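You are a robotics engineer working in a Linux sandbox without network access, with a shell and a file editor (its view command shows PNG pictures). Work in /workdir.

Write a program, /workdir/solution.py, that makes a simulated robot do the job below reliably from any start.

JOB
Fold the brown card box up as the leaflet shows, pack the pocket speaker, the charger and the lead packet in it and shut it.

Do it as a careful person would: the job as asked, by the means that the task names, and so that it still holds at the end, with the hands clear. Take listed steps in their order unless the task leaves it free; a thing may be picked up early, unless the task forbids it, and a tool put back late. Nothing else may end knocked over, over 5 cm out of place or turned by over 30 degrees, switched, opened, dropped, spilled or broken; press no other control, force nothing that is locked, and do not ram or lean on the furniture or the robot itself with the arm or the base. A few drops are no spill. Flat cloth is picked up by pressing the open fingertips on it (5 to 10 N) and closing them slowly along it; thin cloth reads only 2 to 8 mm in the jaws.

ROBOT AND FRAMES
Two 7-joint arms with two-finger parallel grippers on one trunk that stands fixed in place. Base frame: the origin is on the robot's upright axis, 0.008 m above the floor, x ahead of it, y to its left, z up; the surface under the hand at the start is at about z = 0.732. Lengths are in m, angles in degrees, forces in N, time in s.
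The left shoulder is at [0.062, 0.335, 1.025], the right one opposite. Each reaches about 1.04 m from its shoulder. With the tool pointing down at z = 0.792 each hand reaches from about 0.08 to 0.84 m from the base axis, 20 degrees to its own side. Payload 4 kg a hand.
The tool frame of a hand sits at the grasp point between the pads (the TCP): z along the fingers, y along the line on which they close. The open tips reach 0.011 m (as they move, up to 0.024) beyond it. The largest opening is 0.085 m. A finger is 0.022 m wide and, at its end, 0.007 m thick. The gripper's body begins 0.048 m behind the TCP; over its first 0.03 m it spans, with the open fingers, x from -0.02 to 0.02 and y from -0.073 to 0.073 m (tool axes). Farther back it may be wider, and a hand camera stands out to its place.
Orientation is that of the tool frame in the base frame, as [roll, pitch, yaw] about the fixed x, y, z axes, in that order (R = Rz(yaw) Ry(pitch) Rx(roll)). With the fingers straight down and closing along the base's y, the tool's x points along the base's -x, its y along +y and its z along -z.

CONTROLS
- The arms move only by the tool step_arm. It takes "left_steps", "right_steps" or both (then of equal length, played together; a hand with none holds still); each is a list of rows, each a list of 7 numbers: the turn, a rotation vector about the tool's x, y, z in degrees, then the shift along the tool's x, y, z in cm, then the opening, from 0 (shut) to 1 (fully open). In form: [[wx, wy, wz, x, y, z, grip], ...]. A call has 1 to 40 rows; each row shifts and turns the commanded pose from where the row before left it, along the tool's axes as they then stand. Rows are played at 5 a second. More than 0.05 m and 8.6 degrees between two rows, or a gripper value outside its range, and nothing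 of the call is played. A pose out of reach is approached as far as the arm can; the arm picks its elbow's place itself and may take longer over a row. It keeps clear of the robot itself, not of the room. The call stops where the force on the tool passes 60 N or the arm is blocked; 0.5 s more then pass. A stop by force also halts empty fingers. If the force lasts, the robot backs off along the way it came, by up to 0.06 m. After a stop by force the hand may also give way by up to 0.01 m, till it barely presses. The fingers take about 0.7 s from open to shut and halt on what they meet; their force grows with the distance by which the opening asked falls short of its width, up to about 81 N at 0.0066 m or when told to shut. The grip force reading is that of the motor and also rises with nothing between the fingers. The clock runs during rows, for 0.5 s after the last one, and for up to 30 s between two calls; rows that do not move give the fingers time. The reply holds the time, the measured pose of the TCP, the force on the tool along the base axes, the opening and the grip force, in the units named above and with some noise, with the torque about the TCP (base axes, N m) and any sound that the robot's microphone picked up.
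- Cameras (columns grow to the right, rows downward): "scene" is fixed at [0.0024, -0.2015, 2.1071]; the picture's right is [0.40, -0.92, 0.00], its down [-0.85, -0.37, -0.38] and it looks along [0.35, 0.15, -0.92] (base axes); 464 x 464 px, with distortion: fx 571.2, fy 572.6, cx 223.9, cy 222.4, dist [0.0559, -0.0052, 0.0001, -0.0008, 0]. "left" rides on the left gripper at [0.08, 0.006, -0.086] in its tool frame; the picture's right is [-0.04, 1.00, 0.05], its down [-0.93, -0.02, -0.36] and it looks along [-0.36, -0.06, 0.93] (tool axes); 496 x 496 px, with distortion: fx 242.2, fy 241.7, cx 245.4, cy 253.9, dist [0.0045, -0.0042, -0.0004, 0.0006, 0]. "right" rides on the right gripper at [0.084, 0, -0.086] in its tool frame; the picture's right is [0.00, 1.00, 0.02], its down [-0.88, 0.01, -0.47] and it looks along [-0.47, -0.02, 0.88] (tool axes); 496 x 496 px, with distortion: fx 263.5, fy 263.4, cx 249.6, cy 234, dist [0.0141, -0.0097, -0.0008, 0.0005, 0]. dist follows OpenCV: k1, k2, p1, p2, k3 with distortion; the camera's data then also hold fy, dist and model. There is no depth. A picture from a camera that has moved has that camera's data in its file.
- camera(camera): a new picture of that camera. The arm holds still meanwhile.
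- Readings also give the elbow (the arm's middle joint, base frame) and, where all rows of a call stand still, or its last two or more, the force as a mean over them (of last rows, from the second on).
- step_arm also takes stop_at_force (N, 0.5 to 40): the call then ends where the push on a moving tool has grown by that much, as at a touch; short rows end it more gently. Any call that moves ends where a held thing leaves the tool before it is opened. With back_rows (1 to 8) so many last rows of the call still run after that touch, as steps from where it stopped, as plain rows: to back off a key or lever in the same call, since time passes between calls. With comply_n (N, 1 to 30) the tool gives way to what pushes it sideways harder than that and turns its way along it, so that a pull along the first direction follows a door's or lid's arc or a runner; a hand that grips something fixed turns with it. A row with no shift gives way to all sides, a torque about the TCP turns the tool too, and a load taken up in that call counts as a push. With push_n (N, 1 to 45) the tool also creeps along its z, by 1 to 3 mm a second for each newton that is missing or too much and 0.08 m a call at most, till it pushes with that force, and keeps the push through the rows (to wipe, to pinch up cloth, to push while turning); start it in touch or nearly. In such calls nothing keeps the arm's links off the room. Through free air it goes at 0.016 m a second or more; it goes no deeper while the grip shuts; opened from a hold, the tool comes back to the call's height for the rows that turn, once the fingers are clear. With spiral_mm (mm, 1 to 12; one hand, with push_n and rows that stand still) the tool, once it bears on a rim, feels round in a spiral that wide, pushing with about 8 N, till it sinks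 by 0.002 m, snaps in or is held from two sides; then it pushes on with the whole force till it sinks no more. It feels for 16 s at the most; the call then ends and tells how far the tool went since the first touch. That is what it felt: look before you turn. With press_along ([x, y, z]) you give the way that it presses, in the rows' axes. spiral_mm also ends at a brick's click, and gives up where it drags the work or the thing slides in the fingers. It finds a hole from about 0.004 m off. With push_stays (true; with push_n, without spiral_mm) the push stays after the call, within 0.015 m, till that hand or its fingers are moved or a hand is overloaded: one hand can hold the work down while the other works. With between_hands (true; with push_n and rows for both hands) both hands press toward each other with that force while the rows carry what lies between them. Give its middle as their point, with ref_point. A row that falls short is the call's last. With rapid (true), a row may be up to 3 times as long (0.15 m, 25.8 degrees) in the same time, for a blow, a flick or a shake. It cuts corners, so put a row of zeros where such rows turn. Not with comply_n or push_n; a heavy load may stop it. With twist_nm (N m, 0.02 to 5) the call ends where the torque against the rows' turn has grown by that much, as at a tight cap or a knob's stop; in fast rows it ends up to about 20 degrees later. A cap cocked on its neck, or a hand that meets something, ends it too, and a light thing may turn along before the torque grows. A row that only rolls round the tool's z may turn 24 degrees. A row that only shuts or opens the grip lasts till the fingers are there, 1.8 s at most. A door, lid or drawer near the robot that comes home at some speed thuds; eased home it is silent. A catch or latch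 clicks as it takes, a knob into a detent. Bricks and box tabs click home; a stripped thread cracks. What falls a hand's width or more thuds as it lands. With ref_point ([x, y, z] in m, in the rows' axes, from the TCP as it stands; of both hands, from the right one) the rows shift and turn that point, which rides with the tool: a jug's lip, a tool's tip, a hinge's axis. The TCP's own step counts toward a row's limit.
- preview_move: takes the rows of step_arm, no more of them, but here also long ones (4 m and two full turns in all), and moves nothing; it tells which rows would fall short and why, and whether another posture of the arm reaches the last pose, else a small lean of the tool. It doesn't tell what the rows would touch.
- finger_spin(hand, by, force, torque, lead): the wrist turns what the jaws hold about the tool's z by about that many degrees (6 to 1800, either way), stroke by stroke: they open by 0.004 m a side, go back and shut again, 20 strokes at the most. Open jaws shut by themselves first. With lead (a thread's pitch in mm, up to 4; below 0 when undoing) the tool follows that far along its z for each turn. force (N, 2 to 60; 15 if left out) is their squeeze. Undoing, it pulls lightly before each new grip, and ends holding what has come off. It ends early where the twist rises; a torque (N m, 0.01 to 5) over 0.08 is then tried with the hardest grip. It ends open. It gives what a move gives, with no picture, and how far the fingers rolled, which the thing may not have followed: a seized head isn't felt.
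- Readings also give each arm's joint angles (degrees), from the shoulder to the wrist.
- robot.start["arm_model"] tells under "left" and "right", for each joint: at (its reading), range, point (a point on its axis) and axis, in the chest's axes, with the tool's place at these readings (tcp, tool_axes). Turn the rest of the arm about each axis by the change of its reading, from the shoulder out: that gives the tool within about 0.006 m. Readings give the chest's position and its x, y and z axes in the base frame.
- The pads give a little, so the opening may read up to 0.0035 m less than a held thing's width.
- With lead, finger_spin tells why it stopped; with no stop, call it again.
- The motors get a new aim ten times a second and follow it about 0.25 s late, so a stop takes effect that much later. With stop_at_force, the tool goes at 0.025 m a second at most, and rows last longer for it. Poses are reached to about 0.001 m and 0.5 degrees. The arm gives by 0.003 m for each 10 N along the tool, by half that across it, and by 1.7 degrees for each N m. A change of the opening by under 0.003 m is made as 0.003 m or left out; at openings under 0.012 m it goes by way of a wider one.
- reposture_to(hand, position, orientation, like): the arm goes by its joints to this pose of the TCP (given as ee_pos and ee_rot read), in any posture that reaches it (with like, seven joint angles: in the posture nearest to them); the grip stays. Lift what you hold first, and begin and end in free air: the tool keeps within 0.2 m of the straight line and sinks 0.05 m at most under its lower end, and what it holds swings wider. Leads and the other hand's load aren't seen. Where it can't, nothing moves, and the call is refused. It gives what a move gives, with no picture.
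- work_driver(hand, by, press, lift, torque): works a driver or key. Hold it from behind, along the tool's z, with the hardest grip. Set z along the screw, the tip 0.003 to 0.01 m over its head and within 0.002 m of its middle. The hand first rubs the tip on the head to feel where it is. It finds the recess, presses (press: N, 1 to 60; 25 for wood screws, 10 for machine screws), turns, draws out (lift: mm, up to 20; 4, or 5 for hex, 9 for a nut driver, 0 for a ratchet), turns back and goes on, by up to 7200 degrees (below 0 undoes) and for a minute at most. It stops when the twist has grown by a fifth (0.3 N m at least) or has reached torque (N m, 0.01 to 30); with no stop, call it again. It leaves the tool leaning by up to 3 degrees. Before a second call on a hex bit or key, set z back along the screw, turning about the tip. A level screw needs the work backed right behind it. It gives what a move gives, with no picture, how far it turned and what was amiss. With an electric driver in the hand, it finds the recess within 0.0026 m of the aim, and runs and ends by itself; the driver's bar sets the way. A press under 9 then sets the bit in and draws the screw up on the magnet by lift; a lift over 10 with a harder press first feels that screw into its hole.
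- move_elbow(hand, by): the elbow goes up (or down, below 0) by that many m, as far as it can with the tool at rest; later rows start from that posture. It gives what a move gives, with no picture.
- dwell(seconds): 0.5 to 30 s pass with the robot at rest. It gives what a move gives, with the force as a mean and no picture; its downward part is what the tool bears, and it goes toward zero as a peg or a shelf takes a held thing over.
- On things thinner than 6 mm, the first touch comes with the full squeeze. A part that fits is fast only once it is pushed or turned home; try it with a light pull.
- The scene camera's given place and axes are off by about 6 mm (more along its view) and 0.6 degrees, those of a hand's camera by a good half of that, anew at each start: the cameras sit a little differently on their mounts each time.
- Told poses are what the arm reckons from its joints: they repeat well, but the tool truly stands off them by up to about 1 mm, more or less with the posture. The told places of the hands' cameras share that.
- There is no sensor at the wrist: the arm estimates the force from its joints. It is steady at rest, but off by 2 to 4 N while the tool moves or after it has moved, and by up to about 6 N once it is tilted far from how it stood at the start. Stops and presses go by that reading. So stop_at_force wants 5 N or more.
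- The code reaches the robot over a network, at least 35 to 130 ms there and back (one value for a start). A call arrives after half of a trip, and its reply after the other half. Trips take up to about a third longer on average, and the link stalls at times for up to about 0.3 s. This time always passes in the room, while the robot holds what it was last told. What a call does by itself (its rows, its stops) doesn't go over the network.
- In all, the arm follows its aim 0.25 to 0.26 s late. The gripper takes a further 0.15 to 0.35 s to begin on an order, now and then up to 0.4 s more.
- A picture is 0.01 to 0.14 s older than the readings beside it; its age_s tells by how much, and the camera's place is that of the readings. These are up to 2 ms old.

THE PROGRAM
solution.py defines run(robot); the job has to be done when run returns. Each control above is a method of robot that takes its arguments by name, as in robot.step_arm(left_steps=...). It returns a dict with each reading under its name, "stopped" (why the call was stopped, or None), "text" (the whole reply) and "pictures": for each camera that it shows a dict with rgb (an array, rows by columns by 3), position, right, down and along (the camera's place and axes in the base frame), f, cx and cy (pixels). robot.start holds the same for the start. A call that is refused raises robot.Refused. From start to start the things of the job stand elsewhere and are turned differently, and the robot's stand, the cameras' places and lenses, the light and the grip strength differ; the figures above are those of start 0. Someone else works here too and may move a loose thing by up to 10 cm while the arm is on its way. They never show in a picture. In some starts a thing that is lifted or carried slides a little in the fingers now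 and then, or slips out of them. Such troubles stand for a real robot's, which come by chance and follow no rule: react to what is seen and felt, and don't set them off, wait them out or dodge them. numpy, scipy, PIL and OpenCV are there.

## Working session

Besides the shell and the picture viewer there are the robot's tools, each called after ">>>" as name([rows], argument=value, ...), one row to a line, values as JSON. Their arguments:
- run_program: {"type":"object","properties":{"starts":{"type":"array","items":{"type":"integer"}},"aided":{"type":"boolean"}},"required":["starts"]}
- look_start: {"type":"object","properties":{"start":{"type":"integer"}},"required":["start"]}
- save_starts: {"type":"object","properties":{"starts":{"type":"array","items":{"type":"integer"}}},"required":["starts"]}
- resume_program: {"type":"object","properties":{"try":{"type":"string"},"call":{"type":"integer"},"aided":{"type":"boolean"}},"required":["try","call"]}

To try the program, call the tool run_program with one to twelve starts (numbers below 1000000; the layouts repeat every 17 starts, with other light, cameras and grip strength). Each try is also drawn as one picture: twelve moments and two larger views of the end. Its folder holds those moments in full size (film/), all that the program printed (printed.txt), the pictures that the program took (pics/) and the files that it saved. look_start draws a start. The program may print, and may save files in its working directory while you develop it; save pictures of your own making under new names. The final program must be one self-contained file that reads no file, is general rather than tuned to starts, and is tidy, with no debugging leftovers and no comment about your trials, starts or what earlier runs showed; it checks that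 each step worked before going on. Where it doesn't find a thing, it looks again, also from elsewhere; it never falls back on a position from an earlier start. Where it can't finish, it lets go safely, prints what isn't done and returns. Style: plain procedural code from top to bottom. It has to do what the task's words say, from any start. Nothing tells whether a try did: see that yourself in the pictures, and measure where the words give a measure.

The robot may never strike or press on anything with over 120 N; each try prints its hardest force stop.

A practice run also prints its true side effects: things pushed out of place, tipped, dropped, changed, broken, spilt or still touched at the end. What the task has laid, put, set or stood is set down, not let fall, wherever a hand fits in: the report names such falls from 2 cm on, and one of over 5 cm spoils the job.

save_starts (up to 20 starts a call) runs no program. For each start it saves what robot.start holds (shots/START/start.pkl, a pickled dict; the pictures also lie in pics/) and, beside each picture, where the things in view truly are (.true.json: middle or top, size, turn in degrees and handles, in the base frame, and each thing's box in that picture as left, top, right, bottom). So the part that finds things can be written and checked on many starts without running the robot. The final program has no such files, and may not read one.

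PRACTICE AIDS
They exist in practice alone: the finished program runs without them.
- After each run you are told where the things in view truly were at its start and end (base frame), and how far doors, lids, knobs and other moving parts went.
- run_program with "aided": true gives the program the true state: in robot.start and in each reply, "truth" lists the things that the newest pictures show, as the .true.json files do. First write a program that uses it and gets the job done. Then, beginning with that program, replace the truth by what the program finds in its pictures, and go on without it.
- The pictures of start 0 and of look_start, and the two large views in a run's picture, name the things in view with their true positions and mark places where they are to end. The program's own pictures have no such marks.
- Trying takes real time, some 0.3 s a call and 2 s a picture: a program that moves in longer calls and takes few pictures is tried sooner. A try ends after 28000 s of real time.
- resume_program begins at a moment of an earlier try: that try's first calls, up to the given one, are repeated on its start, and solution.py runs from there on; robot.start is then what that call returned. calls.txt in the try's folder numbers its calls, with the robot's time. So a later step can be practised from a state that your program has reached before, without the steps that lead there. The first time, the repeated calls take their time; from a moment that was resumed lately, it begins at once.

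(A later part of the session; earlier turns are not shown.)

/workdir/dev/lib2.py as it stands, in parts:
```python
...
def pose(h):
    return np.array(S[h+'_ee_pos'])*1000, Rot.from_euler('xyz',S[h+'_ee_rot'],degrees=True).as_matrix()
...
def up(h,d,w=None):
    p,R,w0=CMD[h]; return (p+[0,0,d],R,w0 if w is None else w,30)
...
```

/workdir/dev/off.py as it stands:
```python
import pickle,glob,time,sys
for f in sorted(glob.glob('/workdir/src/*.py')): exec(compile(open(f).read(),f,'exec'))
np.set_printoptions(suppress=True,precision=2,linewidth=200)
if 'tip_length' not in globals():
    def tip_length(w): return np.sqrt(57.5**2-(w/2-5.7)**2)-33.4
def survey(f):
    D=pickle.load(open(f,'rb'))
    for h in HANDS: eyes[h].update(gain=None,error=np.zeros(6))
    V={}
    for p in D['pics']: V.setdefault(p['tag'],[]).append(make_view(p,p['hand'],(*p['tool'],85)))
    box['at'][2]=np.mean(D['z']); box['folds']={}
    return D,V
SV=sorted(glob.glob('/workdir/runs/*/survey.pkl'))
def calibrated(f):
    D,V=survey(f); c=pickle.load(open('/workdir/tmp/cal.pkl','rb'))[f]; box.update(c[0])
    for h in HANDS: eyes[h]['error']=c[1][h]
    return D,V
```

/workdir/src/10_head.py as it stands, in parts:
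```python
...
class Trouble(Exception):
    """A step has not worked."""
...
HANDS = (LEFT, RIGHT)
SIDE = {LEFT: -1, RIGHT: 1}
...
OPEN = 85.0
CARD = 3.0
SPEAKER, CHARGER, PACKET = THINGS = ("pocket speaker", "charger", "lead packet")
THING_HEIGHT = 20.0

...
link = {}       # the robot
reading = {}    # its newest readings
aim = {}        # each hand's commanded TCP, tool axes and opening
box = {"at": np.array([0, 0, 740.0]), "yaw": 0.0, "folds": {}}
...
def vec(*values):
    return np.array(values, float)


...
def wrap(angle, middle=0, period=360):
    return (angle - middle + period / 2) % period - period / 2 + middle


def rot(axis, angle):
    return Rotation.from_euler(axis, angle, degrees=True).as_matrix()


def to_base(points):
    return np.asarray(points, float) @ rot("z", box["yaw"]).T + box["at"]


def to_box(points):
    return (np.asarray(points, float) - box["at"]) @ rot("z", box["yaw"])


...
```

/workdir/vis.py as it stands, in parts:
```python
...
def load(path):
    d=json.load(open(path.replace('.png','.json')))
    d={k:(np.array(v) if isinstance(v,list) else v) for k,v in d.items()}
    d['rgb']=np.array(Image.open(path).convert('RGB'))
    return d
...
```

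View /workdir/tmp/lay0.png

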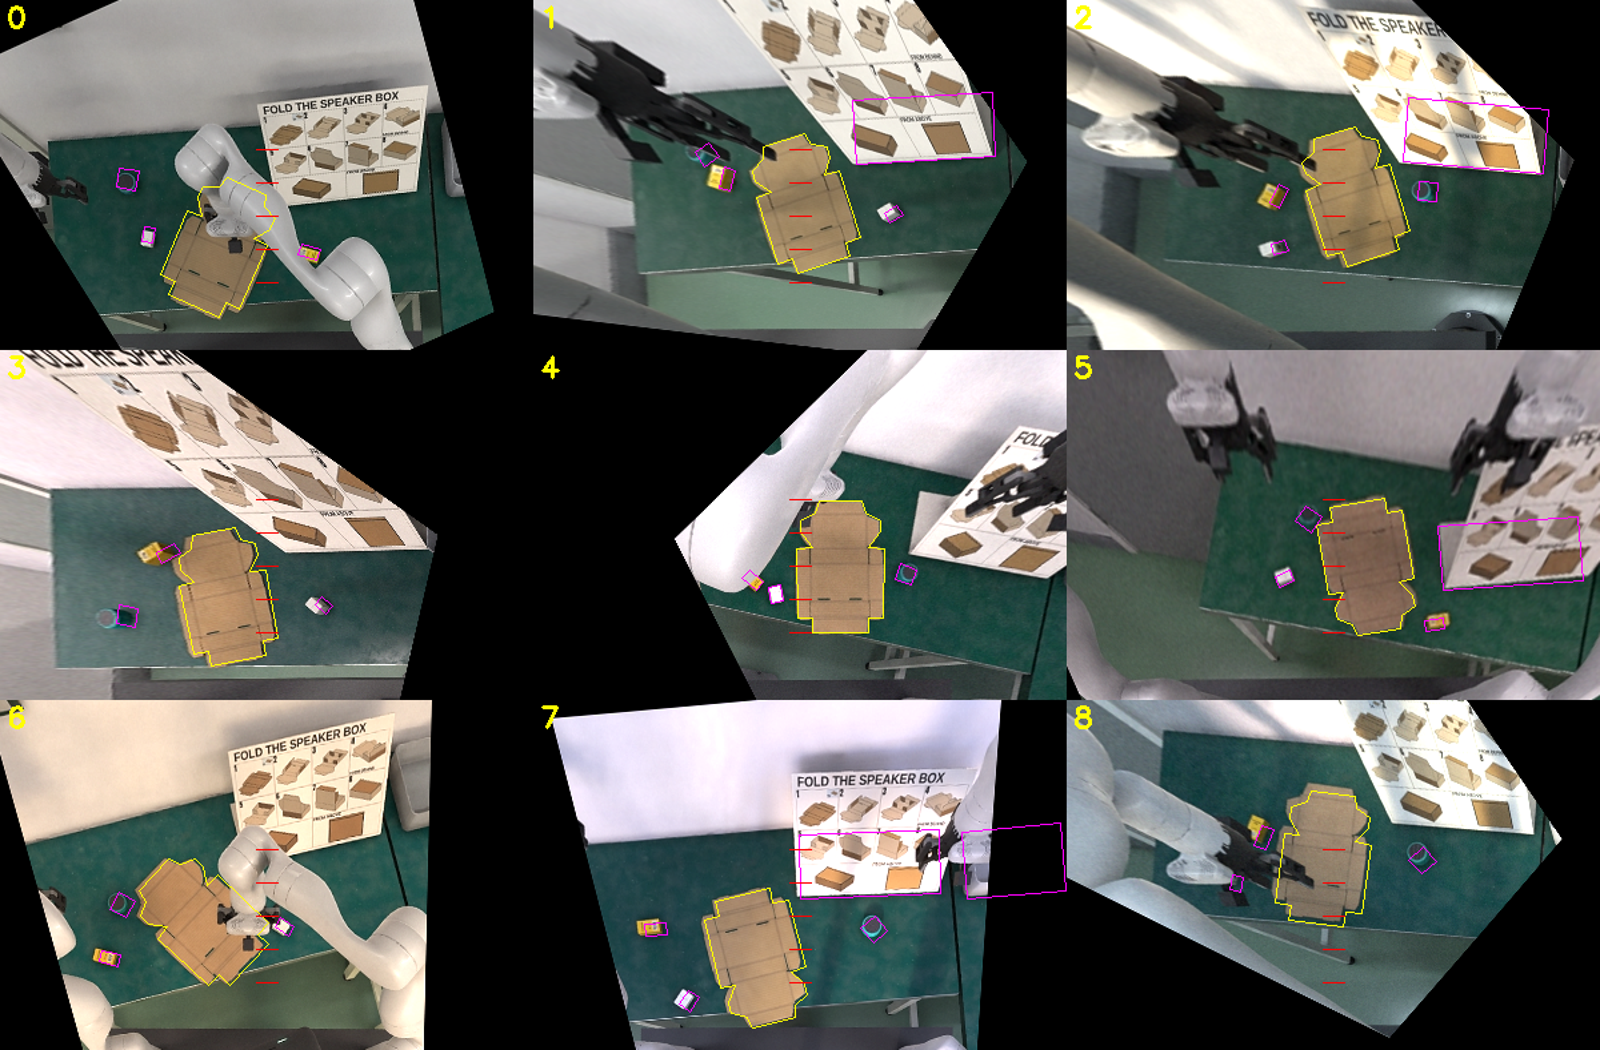

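View /workdir/tmp/lay1.png

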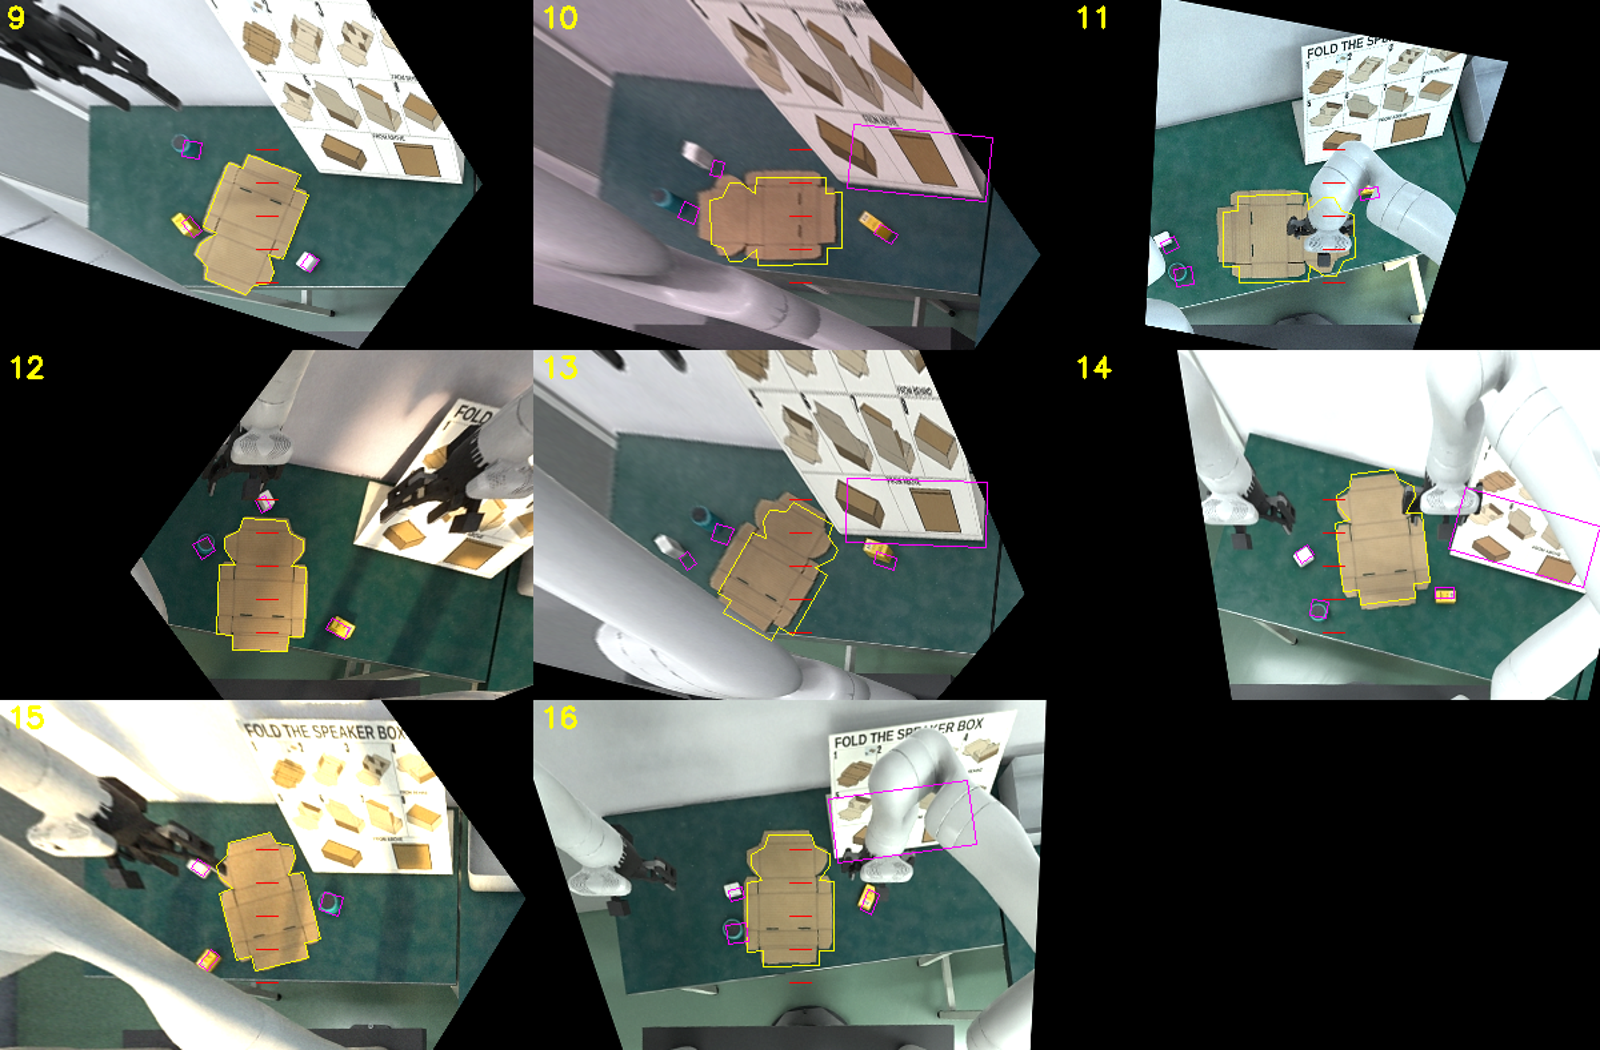

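View /workdir/tmp/b.png

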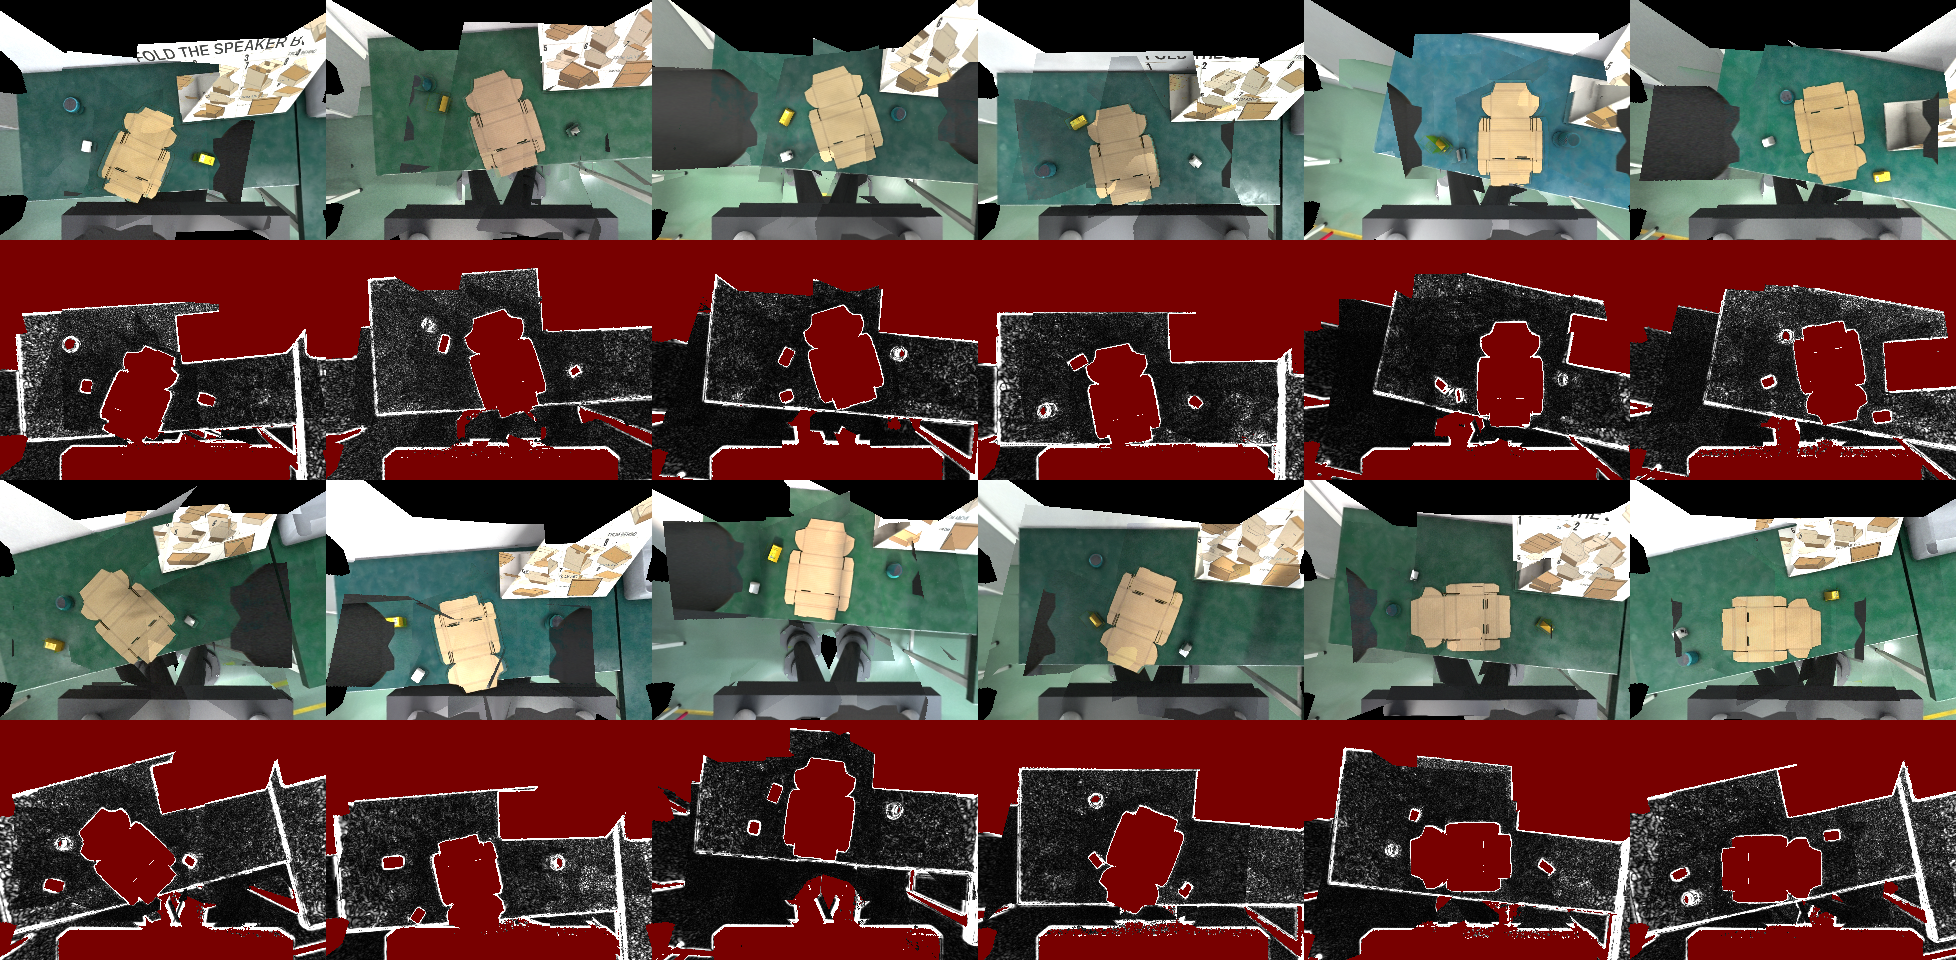

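```bash
cd /workdir && grep -v '^ *$' runs/038_start1/printed.txt | cut -c1-300 | sed 's/ w[0-9.]*\/[0-9]*//g' | head -24; grep -v '^ *$' runs/037_start1/printed.txt | cut -c1-250 | head -22; cat > tmp/t4.py <<'E'
exec(open('dev/off.py').read())
for f in SV:
    D=pickle.load(open(f,'rb')); s=f[5:16]
    T0={t['name']:t for t in D['start']['truth']}
    for n in THINGS+('brown card box',):
        if n in T0: s+=' %s'%((np.array(D['truth'][n]['centre'])-T0[n]['centre'])*1000).round(0)
    print(s)
print(D['start']['text'][-600:]); print(D['start'].keys()); print(D['truth']['charger'])
E
python3 tmp/t4.py
```

```text
  3  337.1 press      L[-1.3 218.3 54.0] e[1.1 -0.2 -0.1] F[0.2 -2.3 0.5] R[88.0 -46.8 46.5] e[-0.1 -0.2 -7.5] F[-0.1 -3.5 19.0] | RS89 RBE90 LBE90 FW89 WT80 IW99 BW28 RW89 LW92 FL68 box[0.9 -1.1 1.3] -88.0 t0
  4  341.3 upright    L[-0.9 69.0 127.9] e[0.9 0.5 -0.4] F[0.5 -1.1 0.1] R[88.0 -46.8 46.5] e[-0.1 -0.2 -7.5] F[0.2 -3.5 19.3] | RS89 RBE90 LBE90 FW89 WT80 IW99 BW85 LID8 RW89 LW92 FL68 box[-0.1 -1.0 1.3] -87.0 t0
  5  344.5 lid        L[3.4 -4.7 83.3] e[0.8 0.5 -0.1] F[-0.1 -1.3 2.6] R[88.0 -46.7 46.5] e[-0.1 -0.3 -7.5] F[-0.1 -3.3 19.0] | RS89 RBE90 LBE90 FW89 WT80 IW99 BW91 LID64 RW89 LW92 FL68 box[-0.1 -1.0 1.3] -87.0 t0
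  7  348.2 over       L[3.2 -4.3 83.8] e[0.9 0.1 -0.6] F[-0.0 -2.3 2.7] R[19.8 -77.7 85.8] e[0.2 1.1 -0.2] F[0.3 -1.2 1.8] | LS91 RFE90 LBE90 FW89 WT80 IW99 BW91 LID64 RW89 LW92 FL68 box[-0.1 -2.0 1.3] -87.0 t0
  8  350.3 taken      L[3.3 -2.5 83.3] e[0.9 0.3 -0.1] F[-0.1 -2.5 1.7] R[20.6 -61.7 69.7] e[-0.0 0.6 -0.8] F[0.8 -2.0 3.2] | RS89 RFE90 LBE90 FW89 WT80 IW99 BW90 LID66 RW89 LW92 FL82 box[0.0 0.0 1.3] -87.0 t0
  9  353.0 stop       L[14.2 69.9 30.2] e[0.8 -0.8 -0.2] F[1.0 1.4 0.5] R[20.8 -62.1 69.7] e[-0.2 1.0 -0.8] F[1.4 -2.2 3.3] | RS89 RFE90 RBE90 LBE90 FW89 WT80 IW99 BW90 LID65 RW89 FL83 box[0.0 0.0 1.3] -87.0 t0
 11  353.9 flap       L[14.4 69.3 30.2] e[0.5 -0.3 -0.2] F[1.4 1.6 0.5] R[21.8 -55.4 66.1] e[-0.5 0.2 -0.9] F[-2.0 -3.7 3.6] | RS89 RBE90 LBE90 FW89 WT80 IW99 BW90 LID64 RW89 LW92 FL100 box[1.0 -0.1 1.3] -87.0 t0
 13  354.7 flap       L[14.5 69.3 30.2] e[0.4 -0.3 -0.2] F[1.8 1.7 0.7] R[22.3 -52.1 62.4] e[-0.1 1.3 -0.9] F[-1.9 -4.1 4.5] | RS89 RBE90 LBE90 FW89 WT80 IW99 BW90 LID66 RW89 LW92 FL109 box[1.0 -0.1 1.3] -87.0 t0
 15  355.5 flap       L[14.6 69.5 30.2] e[0.4 -0.5 -0.2] F[1.9 2.0 0.5] R[23.6 -51.1 56.8] e[-0.7 0.7 -1.0] F[-2.2 -4.1 4.6] | RS89 RBE90 LBE90 FW89 WT80 IW99 BW90 LID70 RW89 LW92 FL112 box[2.0 -0.1 1.3] -86.0 t0
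 17  356.5 flap       L[14.6 69.5 30.2] e[0.4 -0.5 -0.2] F[1.8 2.1 0.6] R[23.6 -51.6 50.7] e[-0.4 -0.1 -3.7] F[-1.1 -4.3 9.7] | RS89 RBE90 LBE90 FW90 WT80 IW99 BW90 LID74 RW89 LW92 FL112 box[2.0 -0.1 1.3] -86.0 t0
 19  360.1 top        L[4.0 -10.2 72.6] e[0.4 -0.2 -2.0] F[0.9 -3.3 5.0] R[23.7 -51.3 50.5] e[-0.4 -0.4 -3.5] F[-1.7 -3.4 8.9] | RS89 LS91 LBE89 FW90 WT80 IW99 BW86 LID78 RW89 LW92 FL105 box[2.0 -0.1 1.3] -86.0 t0
 20  362.5 off        L[3.9 -9.9 71.2] e[0.5 -0.5 -0.6] F[1.5 -2.7 4.2] R[103.4 -71.6 87.8] e[-0.2 -0.1 -0.8] F[0.1 -1.9 0.2] | LS91 RBE89 LBE89 FW89 WT80 IW99 BW86 LID79 RW89 LW92 FL93 box[2.0 -0.1 1.3] -86.0 t0
 21  363.5 lid        L[-0.2 -11.3 64.8] e[0.2 -0.0 -1.4] F[1.2 -1.6 3.4] R[103.2 -71.7 86.9] e[0.0 -0.0 0.1] F[0.0 -1.2 0.6] | LS91 RBE89 LBE89 FW89 WT80 IW99 BW86 LID83 RW89 LW92 FL92 box[2.0 -0.1 1.3] -86.0 t0
 22  364.4 lid        L[-1.1 -12.2 57.2] e[1.1 -0.1 -0.7] F[1.3 -2.0 5.0] R[103.2 -71.6 86.9] e[0.0 -0.1 0.1] F[0.1 -1.3 0.5] | LS91 RBE89 LBE89 FW89 WT80 IW99 BW87 LID88 RW89 LW92 FL90 box[2.0 -0.1 1.3] -86.0 t0
 23  365.4 lid        L[-0.7 -12.7 50.5] e[0.6 0.2 -1.0] F[-1.5 -3.3 2.2] R[103.2 -71.6 86.9] e[0.0 -0.1 0.1] F[0.0 -1.3 0.5] | LS91 RBE89 LBE89 FW89 WT80 IW99 BW87 LID92 RW89 LW92 FL87 box[2.0 -0.1 1.3] -86.0 t0
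 24  366.4 lid        L[-0.9 -12.4 45.5] e[0.8 0.0 -1.6] F[-1.6 -3.5 5.3] R[103.2 -71.7 86.9] e[0.0 -0.0 0.1] F[0.1 -1.2 0.6] | LS91 RBE90 LBE89 FW89 WT80 IW99 BW87 LID96 RW88 LW92 FL83 box[2.0 -0.1 1.3] -86.0 t0
 25  372.9 home       L[-0.8 -12.3 45.5] e[0.7 0.0 -1.6] F[-0.9 -2.7 5.1] R[103.2 -71.7 86.9] e[0.0 -0.0 0.1] F[0.1 -1.3 0.7] | LS91 RBE90 LBE89 FW89 WT80 IW99 BW87 LID96 RW88 LW92 FL83 box[2.0 -0.1 1.3] -86.0 t0
 28  375.3 lift       L[-0.7 -12.7 49.5] e[0.6 0.5 -0.6] F[-0.9 -1.3 -0.7] | LS91 RBE90 LBE89 FW89 WT80 IW99 BW87 LID96 RW88 LW92 FL83 box[2.0 -0.1 1.3] -86.0 t0
 30  377.6 lift       L[-0.7 -12.1 54.6] e[0.6 -0.1 -0.7] F[-1.6 -3.2 -0.6] | LS91 RBE90 LBE89 FW89 WT80 IW99 BW87 LID96 RW88 LW92 FL83 box[2.0 -0.1 1.3] -86.0 t0
 32  379.9 lift       L[-0.9 -12.6 59.3] e[0.8 0.3 -0.4] F[0.4 -0.5 -2.5] | LS91 RBE90 LBE89 FW89 WT80 IW99 BW87 LID96 RW88 LW92 FL83 box[2.0 -0.1 1.3] -86.0 t0
 34  382.2 lift       L[-0.7 -11.9 64.2] e[0.6 -0.3 -0.3] F[-1.4 -2.5 -1.8] | LS91 RBE90 LBE89 FW89 WT80 IW99 BW87 LID96 RW88 LW92 FL83 box[2.0 -0.1 1.3] -86.0 t0
 35  387.8 later      | LS91 RBE90 LBE89 FW89 WT80 IW99 BW87 LID96 RW88 LW92 FL83 box[2.0 -0.1 1.3] -86.0 t0
 36  393.3 later      | LS91 RBE90 LBE89 FW89 WT80 IW99 BW87 LID96 RW88 LW92 FL83 box[2.0 -0.1 1.3] -86.0 t0
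 37  398.9 later      | LS91 RBE90 LBE89 FW89 WT80 IW99 BW87 LID96 RW88 LW92 FL83 box[2.0 -0.1 1.3] -86.0 t0
  1  262.8 hold       L[-40.4 -55.0 18.8] e[0.5 0.0 -1.1] F[0.1 -3.4 0.6] w9.3/78 R[34.4 57.2 127.5] e[0.4 -0.7 -0.6] F[-3.2 2.4 2.0] w2.9/72 | RS89 LS91 RFE90 RBE90 LBE90 FW90 WT81 IW100 BW86 LID4 RW89 LW92 box[-1.1 -1.9 2.3] -87.0 t0
  3  266.0 flap grip  L[-40.3 -55.0 18.6] e[0.3 0.1 -0.9] F[-0.4 -4.3 7.1] w9.3/77 R[35.2 57.1 159.9] e[-0.2 -0.6 -0.3] F[-1.9 1.8 3.0] w2.9/72 | RS89 LS91 RFE90 RBE90 LBE90 FW90 WT81 IW100 BW84 LID6 RW89 LW92 FL-1 box[-1.1 -1.9 2.3] -87.0 t1
  4  271.2 flap       L[-40.1 -54.3 18.5] e[0.2 -0.7 -0.7] F[-1.7 0.2 -0.3] w9.3/78 R[33.8 196.1 36.4] e[1.1 0.3 -1.3] F[0.7 -1.3 1.1] w2.9/72 | RS89 LS91 RFE90 RBE90 LBE90 FW90 WT81 IW100 BW11 RW89 LW92 FL117 box[-1.1 -0.9 1.3] -87.0 t0
  6  276.8 held       L[-40.0 -54.5 18.4] e[0.2 -0.4 -0.7] F[-0.1 -0.5 1.8] w9.3/78 R[34.1 195.8 35.7] e[0.8 0.6 -0.6] F[-4.2 -1.1 -0.7] w2.9/72 | LS91 RFE90 LFE90 RBE90 LBE90 FW90 WT80 IW100 BW11 RW89 LW92 FL117 box[-1.1 -0.9 1.3] -87.0 t0
  7  280.4 raise      L[-40.4 -55.0 18.5] e[0.5 0.1 -0.8] F[-3.2 -1.6 2.5] w9.3/77 R[35.5 113.2 143.6] e[-0.6 -0.4 -0.2] F[1.8 0.9 -0.4] w2.9/72 | RS89 LS91 RFE90 LFE90 LBE90 FW90 WT80 IW100 BW61 LID4 RW89 LW92 FL65 box[-1.1 -1.9 2.3] -87.0 t1
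 10  286.3 free       L[-40.0 -54.9 18.5] e[0.1 -0.1 -0.8] F[1.2 -0.4 2.0] w9.3/78 R[35.5 101.1 180.6] e[-0.5 0.2 -0.3] F[-1.4 2.4 -1.0] w30.1/0 | RS89 LS91 RFE90 LFE90 RBE90 LBE90 FW90 WT80 IW101 BW28 LID1 RW89 FL68 box[-1.1 -1.9 2.3] -87.0 t0
 12  287.7 free       L[-39.8 -55.6 100.4] e[-0.2 0.6 -0.4] F[0.5 -2.5 -1.1] w35.8/0 R[35.5 101.2 180.6] e[-0.5 0.1 -0.3] F[-1.1 2.5 -0.7] w30.1/0 | RS89 LS91 RFE90 RBE90 LBE90 FW90 WT80 IW99 BW28 RW89 LW92 FL68 box[-2.3 -4.9 1.3] -87.0 t0
pocket speaker [51. 51. 20.]
 18  295.6 grip       L[-254.8 228.7 7.1] e[-0.5 0.0 0.5] F[-2.0 -2.1 -2.1] w50.6/22 | RS89 LS91 RFE90 RBE90 LBE90 WT80 IW99 RW89 LW92 FL68 box[0.0 0.0 1.3] -87.0 t0
 19  300.8 set        L[-43.3 7.5 10.3] e[0.4 0.4 0.8] F[1.0 -2.9 -0.4] w50.6/23 | RS89 LS91 RFE90 RBE90 LBE90 FW90 WT80 IW99 BW28 LW92 box[0.0 0.0 1.3] -87.0 t0
 21  303.9 left       L[-169.6 -1.2 149.7] e[-0.4 1.1 0.2] F[-0.5 -1.8 -0.4] w54.7/0 | RS89 LS91 RFE90 RBE90 LBE90 FW90 WT80 IW99 BW28 RW89 LW92 box[0.0 0.0 1.3] -87.0 t0
lead packet [36. 64. 19.]
 26  308.2 grip       L[-198.1 151.1 6.8] e[-0.2 0.4 1.0] F[-2.3 -2.2 -1.4] w59.5/22 | RS89 LS91 RFE90 RBE90 LBE90 WT80 BW28 RW89 LW92 FL68 box[0.0 0.0 1.3] -87.0 t0
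 27  312.8 set        L[7.6 9.5 10.5] e[0.4 0.5 0.8] F[-0.1 -1.1 0.8] w59.5/22 | RS89 LS91 RFE90 RBE90 LBE90 FW90 WT80 IW99 BW28 RW89 box[0.0 0.0 1.3] -87.0 t0
 29  316.1 left       L[-169.0 0.2 149.4] e[-1.0 -0.2 0.8] F[-1.1 -0.8 -0.7] w68.5/0 | RS89 LS91 RFE90 RBE90 LBE90 FW90 WT80 IW99 BW28 RW89 LW92 box[0.0 0.0 1.3] -87.0 t0
charger [34. 45. 21.]
 34  322.6 grip       R[294.6 21.8 6.9] e[-0.1 -0.2 0.8] F[-2.6 -0.1 1.8] w45.4/30 | RS89 LS91 RBE90 LBE90 FW90 WT80 IW99 BW28 RW89 LW92 box[0.0 0.0 1.3] -87.0 t0
 35  328.4 set        R[49.4 4.4 11.5] e[0.5 -1.3 -0.3] F[0.1 -0.8 2.0] w45.4/31 | RS89 LS91 RBE90 LBE90 FW90 WT80 IW99 BW28 RW89 LW92 box[0.0 0.0 1.3] -87.0 t0
 37  330.9 left       R[169.6 0.5 150.0] e[0.3 -0.4 0.0] F[-1.2 -0.7 1.9] w49.3/0 | RS89 LS91 RBE90 LBE90 FW90 WT80 IW99 BW28 RW89 LW92 box[0.0 0.0 1.3] -87.0 t0
 38  330.9 packed     L[-169.2 0.4 149.4] e[-0.8 -0.4 0.8] F[0.6 -1.5 -0.5] w68.5/0 R[169.6 0.5 150.0] e[0.3 -0.4 0.0] F[-1.2 -0.7 1.9] w49.3/0 | RS89 LS91 RBE90 LBE90 FW90 WT80 IW99 BW28 RW89 LW92 box[0.0 0.0 1.3] -87.0 t0
Traceback (most recent call last):
dir/runs/03 [0. 0. 0.] [0. 0. 0.] [0. 0. 0.] [0. 0. 0.]
dir/runs/03 [0. 0. 0.] [0. 0. 0.] [0. 0. 0.] [0. 0. 0.]
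dir/runs/03 [0. 0. 0.] [0. 0. 0.] [0. 0. 0.] [0. 0. 0.]
dir/runs/03 [0. 0. 0.] [0. 0. 0.] [0. 0. 0.] [0. 0. 1.]
dir/runs/03 [0. 0. 0.] [0. 0. 0.] [0. 0. 0.] [0. 0. 0.]
dir/runs/03 [0. 0. 0.] [0. 0. 0.] [0. 0. 0.] [0. 0. 0.]
dir/runs/03 [0. 0. 0.] [0. 0. 0.] [0. 0. 0.] [0. 0. 0.]
dir/runs/03 [0. 0. 0.] [0. 0. 0.] [0. 0. 0.] [0. 0. 0.]
dir/runs/03 [0. 0. 0.] [0. 0. 0.] [0. 0. 0.] [0. 0. 0.]
dir/runs/03 [0. 0. 0.] [0. 0. 0.] [0. 0. 0.] [0. 0. 0.]
dir/runs/03 [0. 0. 0.] [0. 0. 0.] [0. 0. 0.] [0. 0. 0.]
dir/runs/03 [0. 0. 0.] [0. 0. 0.] [0. 0. 0.] [0. 0. 0.]

left_force: [0.0, 0.0, 0.0]
left_wrist_torque: [0.0, 0.0, 0.0]
left_grip_width: 0.0851
left_grasp_force: 0.1
left_joint angles: [-7.9, 11.4, 29.9, 97.2, -6.0, 72.9, -140.9]
left_elbow: [0.145, 0.3481, 1.437]
right_ee_pos: [0.3743, 0.0323, 1.0077]
right_ee_rot: [-179.9, -0.1, 180.0]
right_force: [0.0, 0.0, 0.0]
right_wrist_torque: [0.0, 0.0, 0.0]
right_grip_width: 0.0851
right_grasp_force: 0.1
right_joint angles: [48.5, 25.1, -0.6, 81.2, 0.3, 73.7, 130.9]
right_elbow: [0.182, -0.2, 1.4059]
chest position: [-0.0001, 0.0001, 1.0249]
chest axes: [[1.0, 0.0, 0.0], [0.0, 1.0, 0.0], [0.0, 0.0, 1.0]]
dict_keys(['stopped', 'text', 'clock', 'left_ee_pos', 'left_ee_rot', 'left_force', 'left_wrist_torque', 'left_grip_width', 'left_grasp_force', 'left_joint angles', 'left_elbow', 'right_ee_pos', 'right_ee_rot', 'right_force', 'right_wrist_torque', 'right_grip_width', 'right_grasp_force', 'right_joint angles', 'right_elbow', 'chest position', 'chest axes', 'truth', 'pictures', 'arm_model'])
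{'name': 'charger', 'centre': [0.416, 0.491, 0.742], 'size': [0.033, 0.045, 0.021], 'yaw': 25.0, 'tilt': 0, 'foot_top_z': [0.731, 0.753]}
```

```bash
cd /workdir && cat dev/col.py | head -70; grep -h ">>" runs/*/printed.txt | sed 's/[0-9][0-9.]*/N/g' | sort | uniq -c | sort -rn | cut -c1-330 | head -20
```

```text
import numpy as np
from scipy.spatial import cKDTree
import cv2
class Path:
    def __init__(s,P): s.P=np.array(P,np.float32)
    def contains_points(s,g): return np.array([cv2.pointPolygonTest(s.P,(float(x),float(y)),False)>=0 for x,y in g],bool)
exec(open('/workdir/dev/lib2.py').read())
def mir(P): return [(-x,y) for x,y in P][::-1]
def rc(x0,x1,y0,y1): return [(x0,y0),(x1,y0),(x1,y1),(x0,y1)]
FE=[(88.5,-53.2),(88.5,-111),(111,-111),(130,-101),(130,-53.2)]
BE=[(88.5,53.2),(130,53.2),(130,94),(111,104),(88.5,104)]
WG=[(81.9,108),(90,110.5),(100,119),(110,133),(118,149),(118,183),(81.9,197)]
PAN={'B':(None,None,0,rc(-86.5,86.5,-56.5,56.5)),
'RS':('B',(1,0),86.5,rc(86.5,131.7,-53.2,53.2)),'LS':('B',(-1,0),86.5,rc(-131.7,-86.5,-53.2,53.2)),
'RFE':('RS',(0,-1),53.2,FE),'LFE':('LS',(0,-1),53.2,mir(FE)),'RBE':('RS',(0,1),53.2,BE),'LBE':('LS',(0,1),53.2,mir(BE)),
'FW':('B',(0,-1),56.6,rc(-86.5,86.5,-101.9,-56.6)),'WT':('FW',(0,-1),101.9,rc(-83,83,-108.5,-101.9)),'IW':('WT',(0,-1),108.5,rc(-83,83,-153,-108.5)),
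'BW':('B',(0,1),56.5,rc(-85,85,56.5,101.6)),'LID':('BW',(0,1),101.6,rc(-81.9,81.9,101.6,204.7)),
'RW':('LID',(1,0),81.9,WG),'LW':('LID',(-1,0),81.9,mir(WG)),'FL':('LID',(0,1),204.7,[(-76,204.7),(76,204.7),(65,240.7),(-65,240.7)])}
def frames(A):
    F={}
    for k,(par,d,at,P) in PAN.items():
        if par is None: F[k]=(np.eye(3),np.zeros(3)); continue
        d=vec(*d,0); R=Rot.from_rotvec(np.cross(d,[0,0,1])*np.radians(A.get(k,0))).as_matrix(); c=d*at+[0,0,1.5]
        R0,t0=F[par]; F[k]=(R0@R,R0@(c-R@c)+t0)
    return F
PP={}
for k,(par,d,at,P) in PAN.items():
    P=np.array(P); g=np.mgrid[P[:,0].min():P[:,0].max():3,P[:,1].min():P[:,1].max():3].reshape(2,-1).T
    g=g[Path(P).contains_points(g)]
    e=np.concatenate([np.linspace(a,b,int(np.linalg.norm(b-a)/2)+2) for a,b in zip(P,np.roll(P,-1,0))])
    g=np.concatenate([g,e]); PP[k]=np.c_[g,np.full(len(g),1.5)]
def boxpts(A):
    return {k:PP[k]@R.T+t for k,(R,t) in frames(A).items()}
def prism(poly,x0,x1,s=3.):
    P=np.array(poly,float); e=np.concatenate([np.linspace(a,b,int(np.linalg.norm(b-a)/s)+2) for a,b in zip(P,np.roll(P,-1,0))])
    g=np.mgrid[P[:,0].min():P[:,0].max():s,P[:,1].min():P[:,1].max():s].reshape(2,-1).T; g=g[Path(P).contains_points(g)]
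    return np.concatenate([np.c_[np.full(len(e),x),e] for x in np.linspace(x0,x1,int((x1-x0)/s)+2)]+[np.c_[np.full(len(g),x),g] for x in (x0,x1)])
import functools
@functools.lru_cache(None)
def handpts(w):
    t=tiplen(w); a=w/2; k=62+11*(w/85)**0.7; H={}
    for s,n in ((1,'+'),(-1,'-')):
        m=lambda P:[(s*y,z) for y,z in P]
        H['pad'+n]=prism(m([(a,t),(a+4.5,t),(a+7,t-3),(a+7,t-37.5),(a,t-37.5)]),-11,11,2)
        H['back'+n]=prism(m([(a+7,t-2),(a+13,t-7),(a+13,t-47),(a+3,t-47)]),-8,8,2)
        H['link'+n]=prism(m([(a+13,t-32),(a+31,t-47),(k,-63),(k-10,-80),(a+19,t-55),(a+2,t-45)]),-13.5,13.5)
        H['spring'+n]=prism(m([(a+1,t-44),(a+13,t-44),(19,-77),(7,-77)]),-19.5,19.5)
    H['palm']=prism([(-14,-48),(14,-48),(42,-75),(42,-100),(-42,-100),(-42,-75)],-20,20,4)
    th=np.arange(0,360,7); H['cyl']=np.array([(r*cos(x),r*sin(x),z) for z in np.arange(-330,-79,5) for x in th for r in [44 if z<-135 else 37.5]])
    H['block']=prism(rc(-25,25,-120,-83),-53,-28,4); H['cam']=prism(rc(-25,25,-112,-78),40,100,4); H['vis']=prism(rc(-46,46,-170,-130),35,78,4)
    return H
def place(q):
    p,R,w=q[:3]; return {k:(v@R.T+p-BOX['o'])@BOX['R'] for k,v in handpts(round(w)).items()}
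def gaps(A,Bb,lim=12,skip=(),less=0):
    names=np.concatenate([[k]*len(v) for k,v in Bb.items()]); T=cKDTree(np.concatenate(list(Bb.values()))); o=[]
    for k,v in A.items():
        if k in skip: continue
        d,i=T.query(v,distance_upper_bound=lim+less+1)
        ok=np.isfinite(d)
        for n in set(names[i[ok]]): 
            x=d[ok][names[i[ok]]==n].min()-less
            if x<lim: o.append((round(x),k+'/'+n))
    return ' '.join(f'{n}:{d}' for d,n in sorted(o)[:5])
def low(H): return min((round(v[:,2].min()),k) for k,v in H.items() if k[:3] not in('pad','bac'))
setbox((0,0),0,0)
      8    >> ['head pan, tilt: [-N, N]']
      3    >> ["stopped in row N (right hand): the force on the tool changed by as much as was asked; the commanded pose now lies on the row's line, as far along as the tool got"]
      2    >> ['stopped in row N (right hand): the held thing left the tool; the commanded pose is now the measured one']
      2    >> ['left hand out of reach, approached as far as the arm can: row N (row N: joint N, N at its end (N is at the shoulder); short by N m and N degrees)']
      2    >> ["stopped in row N (left hand): the force on the tool changed by as much as was asked; the commanded pose now lies on the row's line, as far along as the tool got"]
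      2    >> ["right hand out of reach, approached as far as the arm can: row N (row N: the arm would meet the robot's body; short by N m and N degrees)"]
      1    >> ['right hand out of reach, approached as far as the arm can: row N (row N: joint N at its end (N is at the shoulder); short by N m and N degrees)']
      1    >> ['heard: thud, thud']
      1    >> ['heard: thud']
      1    >> ['heard: click, click']
```

```bash
cd /workdir && cat > src/20_move.py <<'E'
# ---------------------------------------------------------------- moving the hands

def ask(control, **arguments):
    """Call one of the robot's controls and keep its readings."""
    try:
        reply = getattr(link["robot"], control)(**arguments)
    except link["robot"].Refused as refusal:
        raise Trouble(f"{control} was refused: {refusal}") from refusal
    reading.update(reply)
    return reply


def wait(seconds):
    ask("dwell", seconds=seconds)


def opening(hand):
    return float(np.clip(reading[hand + "_grip_width"] * 1000, 0, OPEN))


def tool_pose(hand):
    """The measured TCP, tool axes and opening."""
    return np.array(reading[hand + "_ee_pos"]) * 1000, rot("xyz", reading[hand + "_ee_rot"]), opening(hand)


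def tip_length(width):
    """How far the fingertips stand beyond the TCP at an opening."""
    return np.sqrt(57.5 ** 2 - (width / 2 - 5.7) ** 2) - 33.4


def fingertips(hand):
    """The measured middle of the fingertips in the box frame."""
    place, axes, width = tool_pose(hand)
    return to_box(place + axes[:, 2] * tip_length(width))


def pointing(camera, lean=0, toward=0):
    """Tool axes with the fingers down, the camera at one azimuth and the wrist leaning toward another."""
    return rot("z", toward) @ rot("y", lean) @ rot("z", camera - toward) @ np.diag([1.0, -1, -1])


def azimuth(hand, axes):
    """Where the camera stands, counted within the range that the hand's wrist can roll through."""
    return wrap(np.degrees(np.arctan2(axes[1, 0] + axes[0, 1], axes[0, 0] - axes[1, 1])), 25 * SIDE[hand])


def waypoint(point, axes, width=0, step=40, offset=(0, 0, 0)):
    """A waypoint that brings the fingertips' middle, or a point of the tool offset from it, to a point."""
    return point - axes @ (vec(*offset) + (0, 0, tip_length(width))), axes, width, step


def spot(point, axes, width=0, step=40, offset=(0, 0, 0)):
    """A waypoint given in the box frame."""
    return waypoint(to_base(point), rot("z", box["yaw"]) @ axes, width, step, offset)


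def above(place, height, axes, width=0, step=40):
    """A waypoint at a height over a place on the table, given in the base frame."""
    return waypoint(vec(*place[:2], box["at"][2] + height), axes, width, step)


def shifted(pose, shift, step=40):
    """A waypoint that lies off a pose by a shift along the box's axes."""
    return pose[0] + rot("z", box["yaw"]) @ vec(*shift), pose[1], pose[2], step


def turn_between(first, second):
    return Rotation.from_matrix(first[1].T @ second[1]).as_rotvec(degrees=True)


def stretch(starts, ends):
    """For each hand, the poses row by row from a pose to a waypoint, the same number for both hands."""
    rolls, turns, count = {}, {}, 1
    for hand, start in starts.items():
        end = ends[hand]
        roll = azimuth(hand, end[1]) - azimuth(hand, start[1])
        rolls[hand] = roll if abs(roll) > 120 else 0
        turns[hand] = turn_between((None, rot("z", rolls[hand]) @ start[1]), end)
        count = max(count, np.linalg.norm(end[0] - start[0]) / end[3] - 1e-6,
                    (np.linalg.norm(turns[hand]) + abs(rolls[hand])) / 8.4)
    shares = np.linspace(0, 1, int(np.ceil(count)) + 1)[1:]
    return {hand: [(start[0] + (ends[hand][0] - start[0]) * share,
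                    rot("z", rolls[hand] * share) @ start[1]
                    @ Rotation.from_rotvec(turns[hand] * share, degrees=True).as_matrix(),
                    start[2] + (ends[hand][2] - start[2]) * share) for share in shares]
            for hand, start in starts.items()}


def rows_along(poses):
    return [[*map(float, turn_between(first, second)), *map(float, first[1].T @ (second[0] - first[0]) / 10),
             float(np.clip(second[2] / OPEN, 0, 1))] for first, second in zip(poses, poses[1:])]


def anchor(hands, share=1.0):
    """Draw the record of the commanded poses toward the measured ones."""
    for hand in hands:
        place, axes, width = aim[hand]
        turn = Rotation.from_rotvec(share * turn_between(aim[hand], tool_pose(hand)), degrees=True)
        aim[hand] = place + share * (tool_pose(hand)[0] - place), axes @ turn.as_matrix(), width


def move(paths, touch=None, holding=False):
    """Take the hands through their waypoints together. Tells whether a touch of the given force ended it."""
    trails = {hand: [aim[hand]] for hand in paths}
    for index in range(max(map(len, paths.values()))):
        ends = {hand: path[min(index, len(path) - 1)] for hand, path in paths.items()}
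        for hand, poses in stretch({hand: trail[-1] for hand, trail in trails.items()}, ends).items():
            trails[hand] += poses
    options = {"stop_at_force": touch} if touch else {}
    done, count = 0, min(map(len, trails.values())) - 1
    while done < count:
        rows = {hand + "_steps": rows_along([aim[hand]] + trail[done + 1:done + 41]) for hand, trail in trails.items()}
        reply = ask("step_arm", **rows, **options)
        stop = re.search(r"stopped in row (\d+)", reply["text"])
        done = min(done + (int(stop.group(1)) if stop else 40), count)
        aim.update({hand: trail[done] for hand, trail in trails.items()})
        short = re.findall(r"short by ([\d.]+) m and ([\d.]+) degrees", reply["text"])
        if not reply["stopped"] and not short:
            continue
        anchor(HANDS if reply["stopped"] else [hand for hand in HANDS if hand + " hand out of reach" in reply["text"]])
        if any(float(metres) > 0.006 or float(degrees) > 4 for metres, degrees in short):
            raise Trouble("a pose is out of reach")
        if "as much as was asked" in reply["text"]:
            return True
        if "left the tool" in reply["text"] and not holding:
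            done -= 1
        elif reply["stopped"]:
            raise Trouble(f"the arm stopped: {reply['stopped']}")
    return False


def glide(paths, holding=False):
    """A move that ends in free air."""
    move(paths, holding=holding)
    anchor(paths, 0.4)


def set_opening(hand, width):
    move({hand: [(*aim[hand][:2], width, 40)]})


def check_grip(hand, layers, what):
    """Make sure that the shut fingers hold so many layers of card."""
    wait(0.7)
    if not layers * CARD - 2 < opening(hand) < layers * CARD + 3:
        raise Trouble(f"the {hand} hand does not hold the {what}")


def outward(hand):
    """The azimuth of a hand's own side of the box."""
    return 90 - 90 * SIDE[hand]


def raise_hands(height):
    """Take the fingertips straight up to at least a height over the table."""
    paths = {hand: [shifted(aim[hand], (0, 0, height - fingertips(hand)[2]), 30)]
             for hand in HANDS if fingertips(hand)[2] < height - 5}
    if paths:
        move(paths)


def let_go():
    """Ease off, open whatever grips, and draw both hands back along their fingers and then up."""
    paths = {}
    for hand in HANDS:
        place, axes, width = tool_pose(hand)
        width = min(width + 20, OPEN) if width > 1.5 else 0
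        paths[hand] = [(place, axes, aim[hand][2], 5)] + [(place, axes, width, 5)] * 4
        paths[hand].append((place - axes[:, 2] * 60, axes, width, 12))
    move(paths)
    raise_hands(CLEAR)


E
python3 - <<'E'
import re
s=open('/workdir/src/10_head.py').read()
s=s.replace("CARD = 3.0\n","CARD = 3.0\nCLEAR = 190.0   # the height at which the fingertips pass over the box\n")
open('/workdir/src/10_head.py','w').write(s)
E
grep -h "out of reach" runs/*/printed.txt | head -3; ls runs/037_start1/pics | head -40 | tr '\n' ' '; cat runs/037_start1/pics/$(ls runs/037_start1/pics | grep left.json | tail -1)
```

```text
   >> ['left hand out of reach, approached as far as the arm can: row 11 (row 11: joint 6, 7 at its end (1 is at the shoulder); short by 0.007 m and 2.0 degrees)']
   >> ['left hand out of reach, approached as far as the arm can: row 1 (row 1: joint 6, 7 at its end (1 is at the shoulder); short by 0.012 m and 0.0 degrees)']
   >> ["right hand out of reach, approached as far as the arm can: row 5 (row 5: the arm would meet the robot's body; short by 0.007 m and 3.0 degrees)"]
168_left.json 168_left.png 173_left.json 173_left.png 175_left.json 175_left.png 177_scene.json 177_scene.png 179_left.json 179_left.png 184_left.json 184_left.png 185_scene.json 185_scene.png 187_left.json 187_left.png 192_left.json 192_left.png 193_scene.json 193_scene.png 195_right.json 195_right.png 200_right.json 200_right.png 201_scene.json 201_scene.png {"position": [0.465, 0.2582, 0.996], "right": [0.998, 0.0617, -0.0123], "down": [0.062, -0.9321, 0.3568], "along": [0.0105, -0.3568, -0.9341], "f": 298.0, "cx": 240.4, "cy": 248.2, "fy": 298.5, "dist": [0.0381, -0.0216, 0.0015, -0.0024, 0], "model": "radial", "age_s": 0.026}
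```

```bash
cd /workdir && cat > tmp/t5.py <<'E'
exec(open('dev/off.py').read())
ims=[]
for f in SV[:12]:
    D,V=calibrated(f)
    v=V['V3'][0]; im=v['rgb'].copy()*1.6
    im[v['fingers']&~ndimage.binary_erosion(v['fingers'],iterations=2)]=(255,0,0)
    ims.append(cv2.resize(im.clip(0,255),(300,300)))
    p,R,w=v['tool']; print((v['told']-p)@R, v['axes'][2]@R)
cv2.imwrite('tmp/b.png',np.vstack([np.hstack(ims[:6]),np.hstack(ims[6:12])])[...,::-1].astype(np.uint8))
E
python3 tmp/t5.py
```

```text
[ 79.68   5.77 -84.36] [-0.48 -0.01  0.88]
[ 81.76   1.96 -81.23] [-0.41 -0.05  0.91]
[ 83.09  -3.98 -80.8 ] [-0.49 -0.02  0.87]
[ 81.57  -0.31 -81.57] [-0.46  0.04  0.89]
[ 81.29   3.81 -80.43] [-0.5  -0.04  0.87]
[ 83.92  -4.78 -83.59] [-0.47 -0.03  0.88]
[ 83.75   0.7  -82.34] [-0.43  0.05  0.9 ]
[ 82.69   4.45 -83.24] [-0.45 -0.06  0.89]
[ 84.99  -1.46 -84.7 ] [-0.4  -0.02  0.92]
[ 84.18  -4.73 -81.85] [-0.41 -0.05  0.91]
[ 83.79  -5.14 -82.08] [-0.41 -0.07  0.91]
[ 79.69   1.87 -80.47] [-0.42 -0.04  0.91]
```

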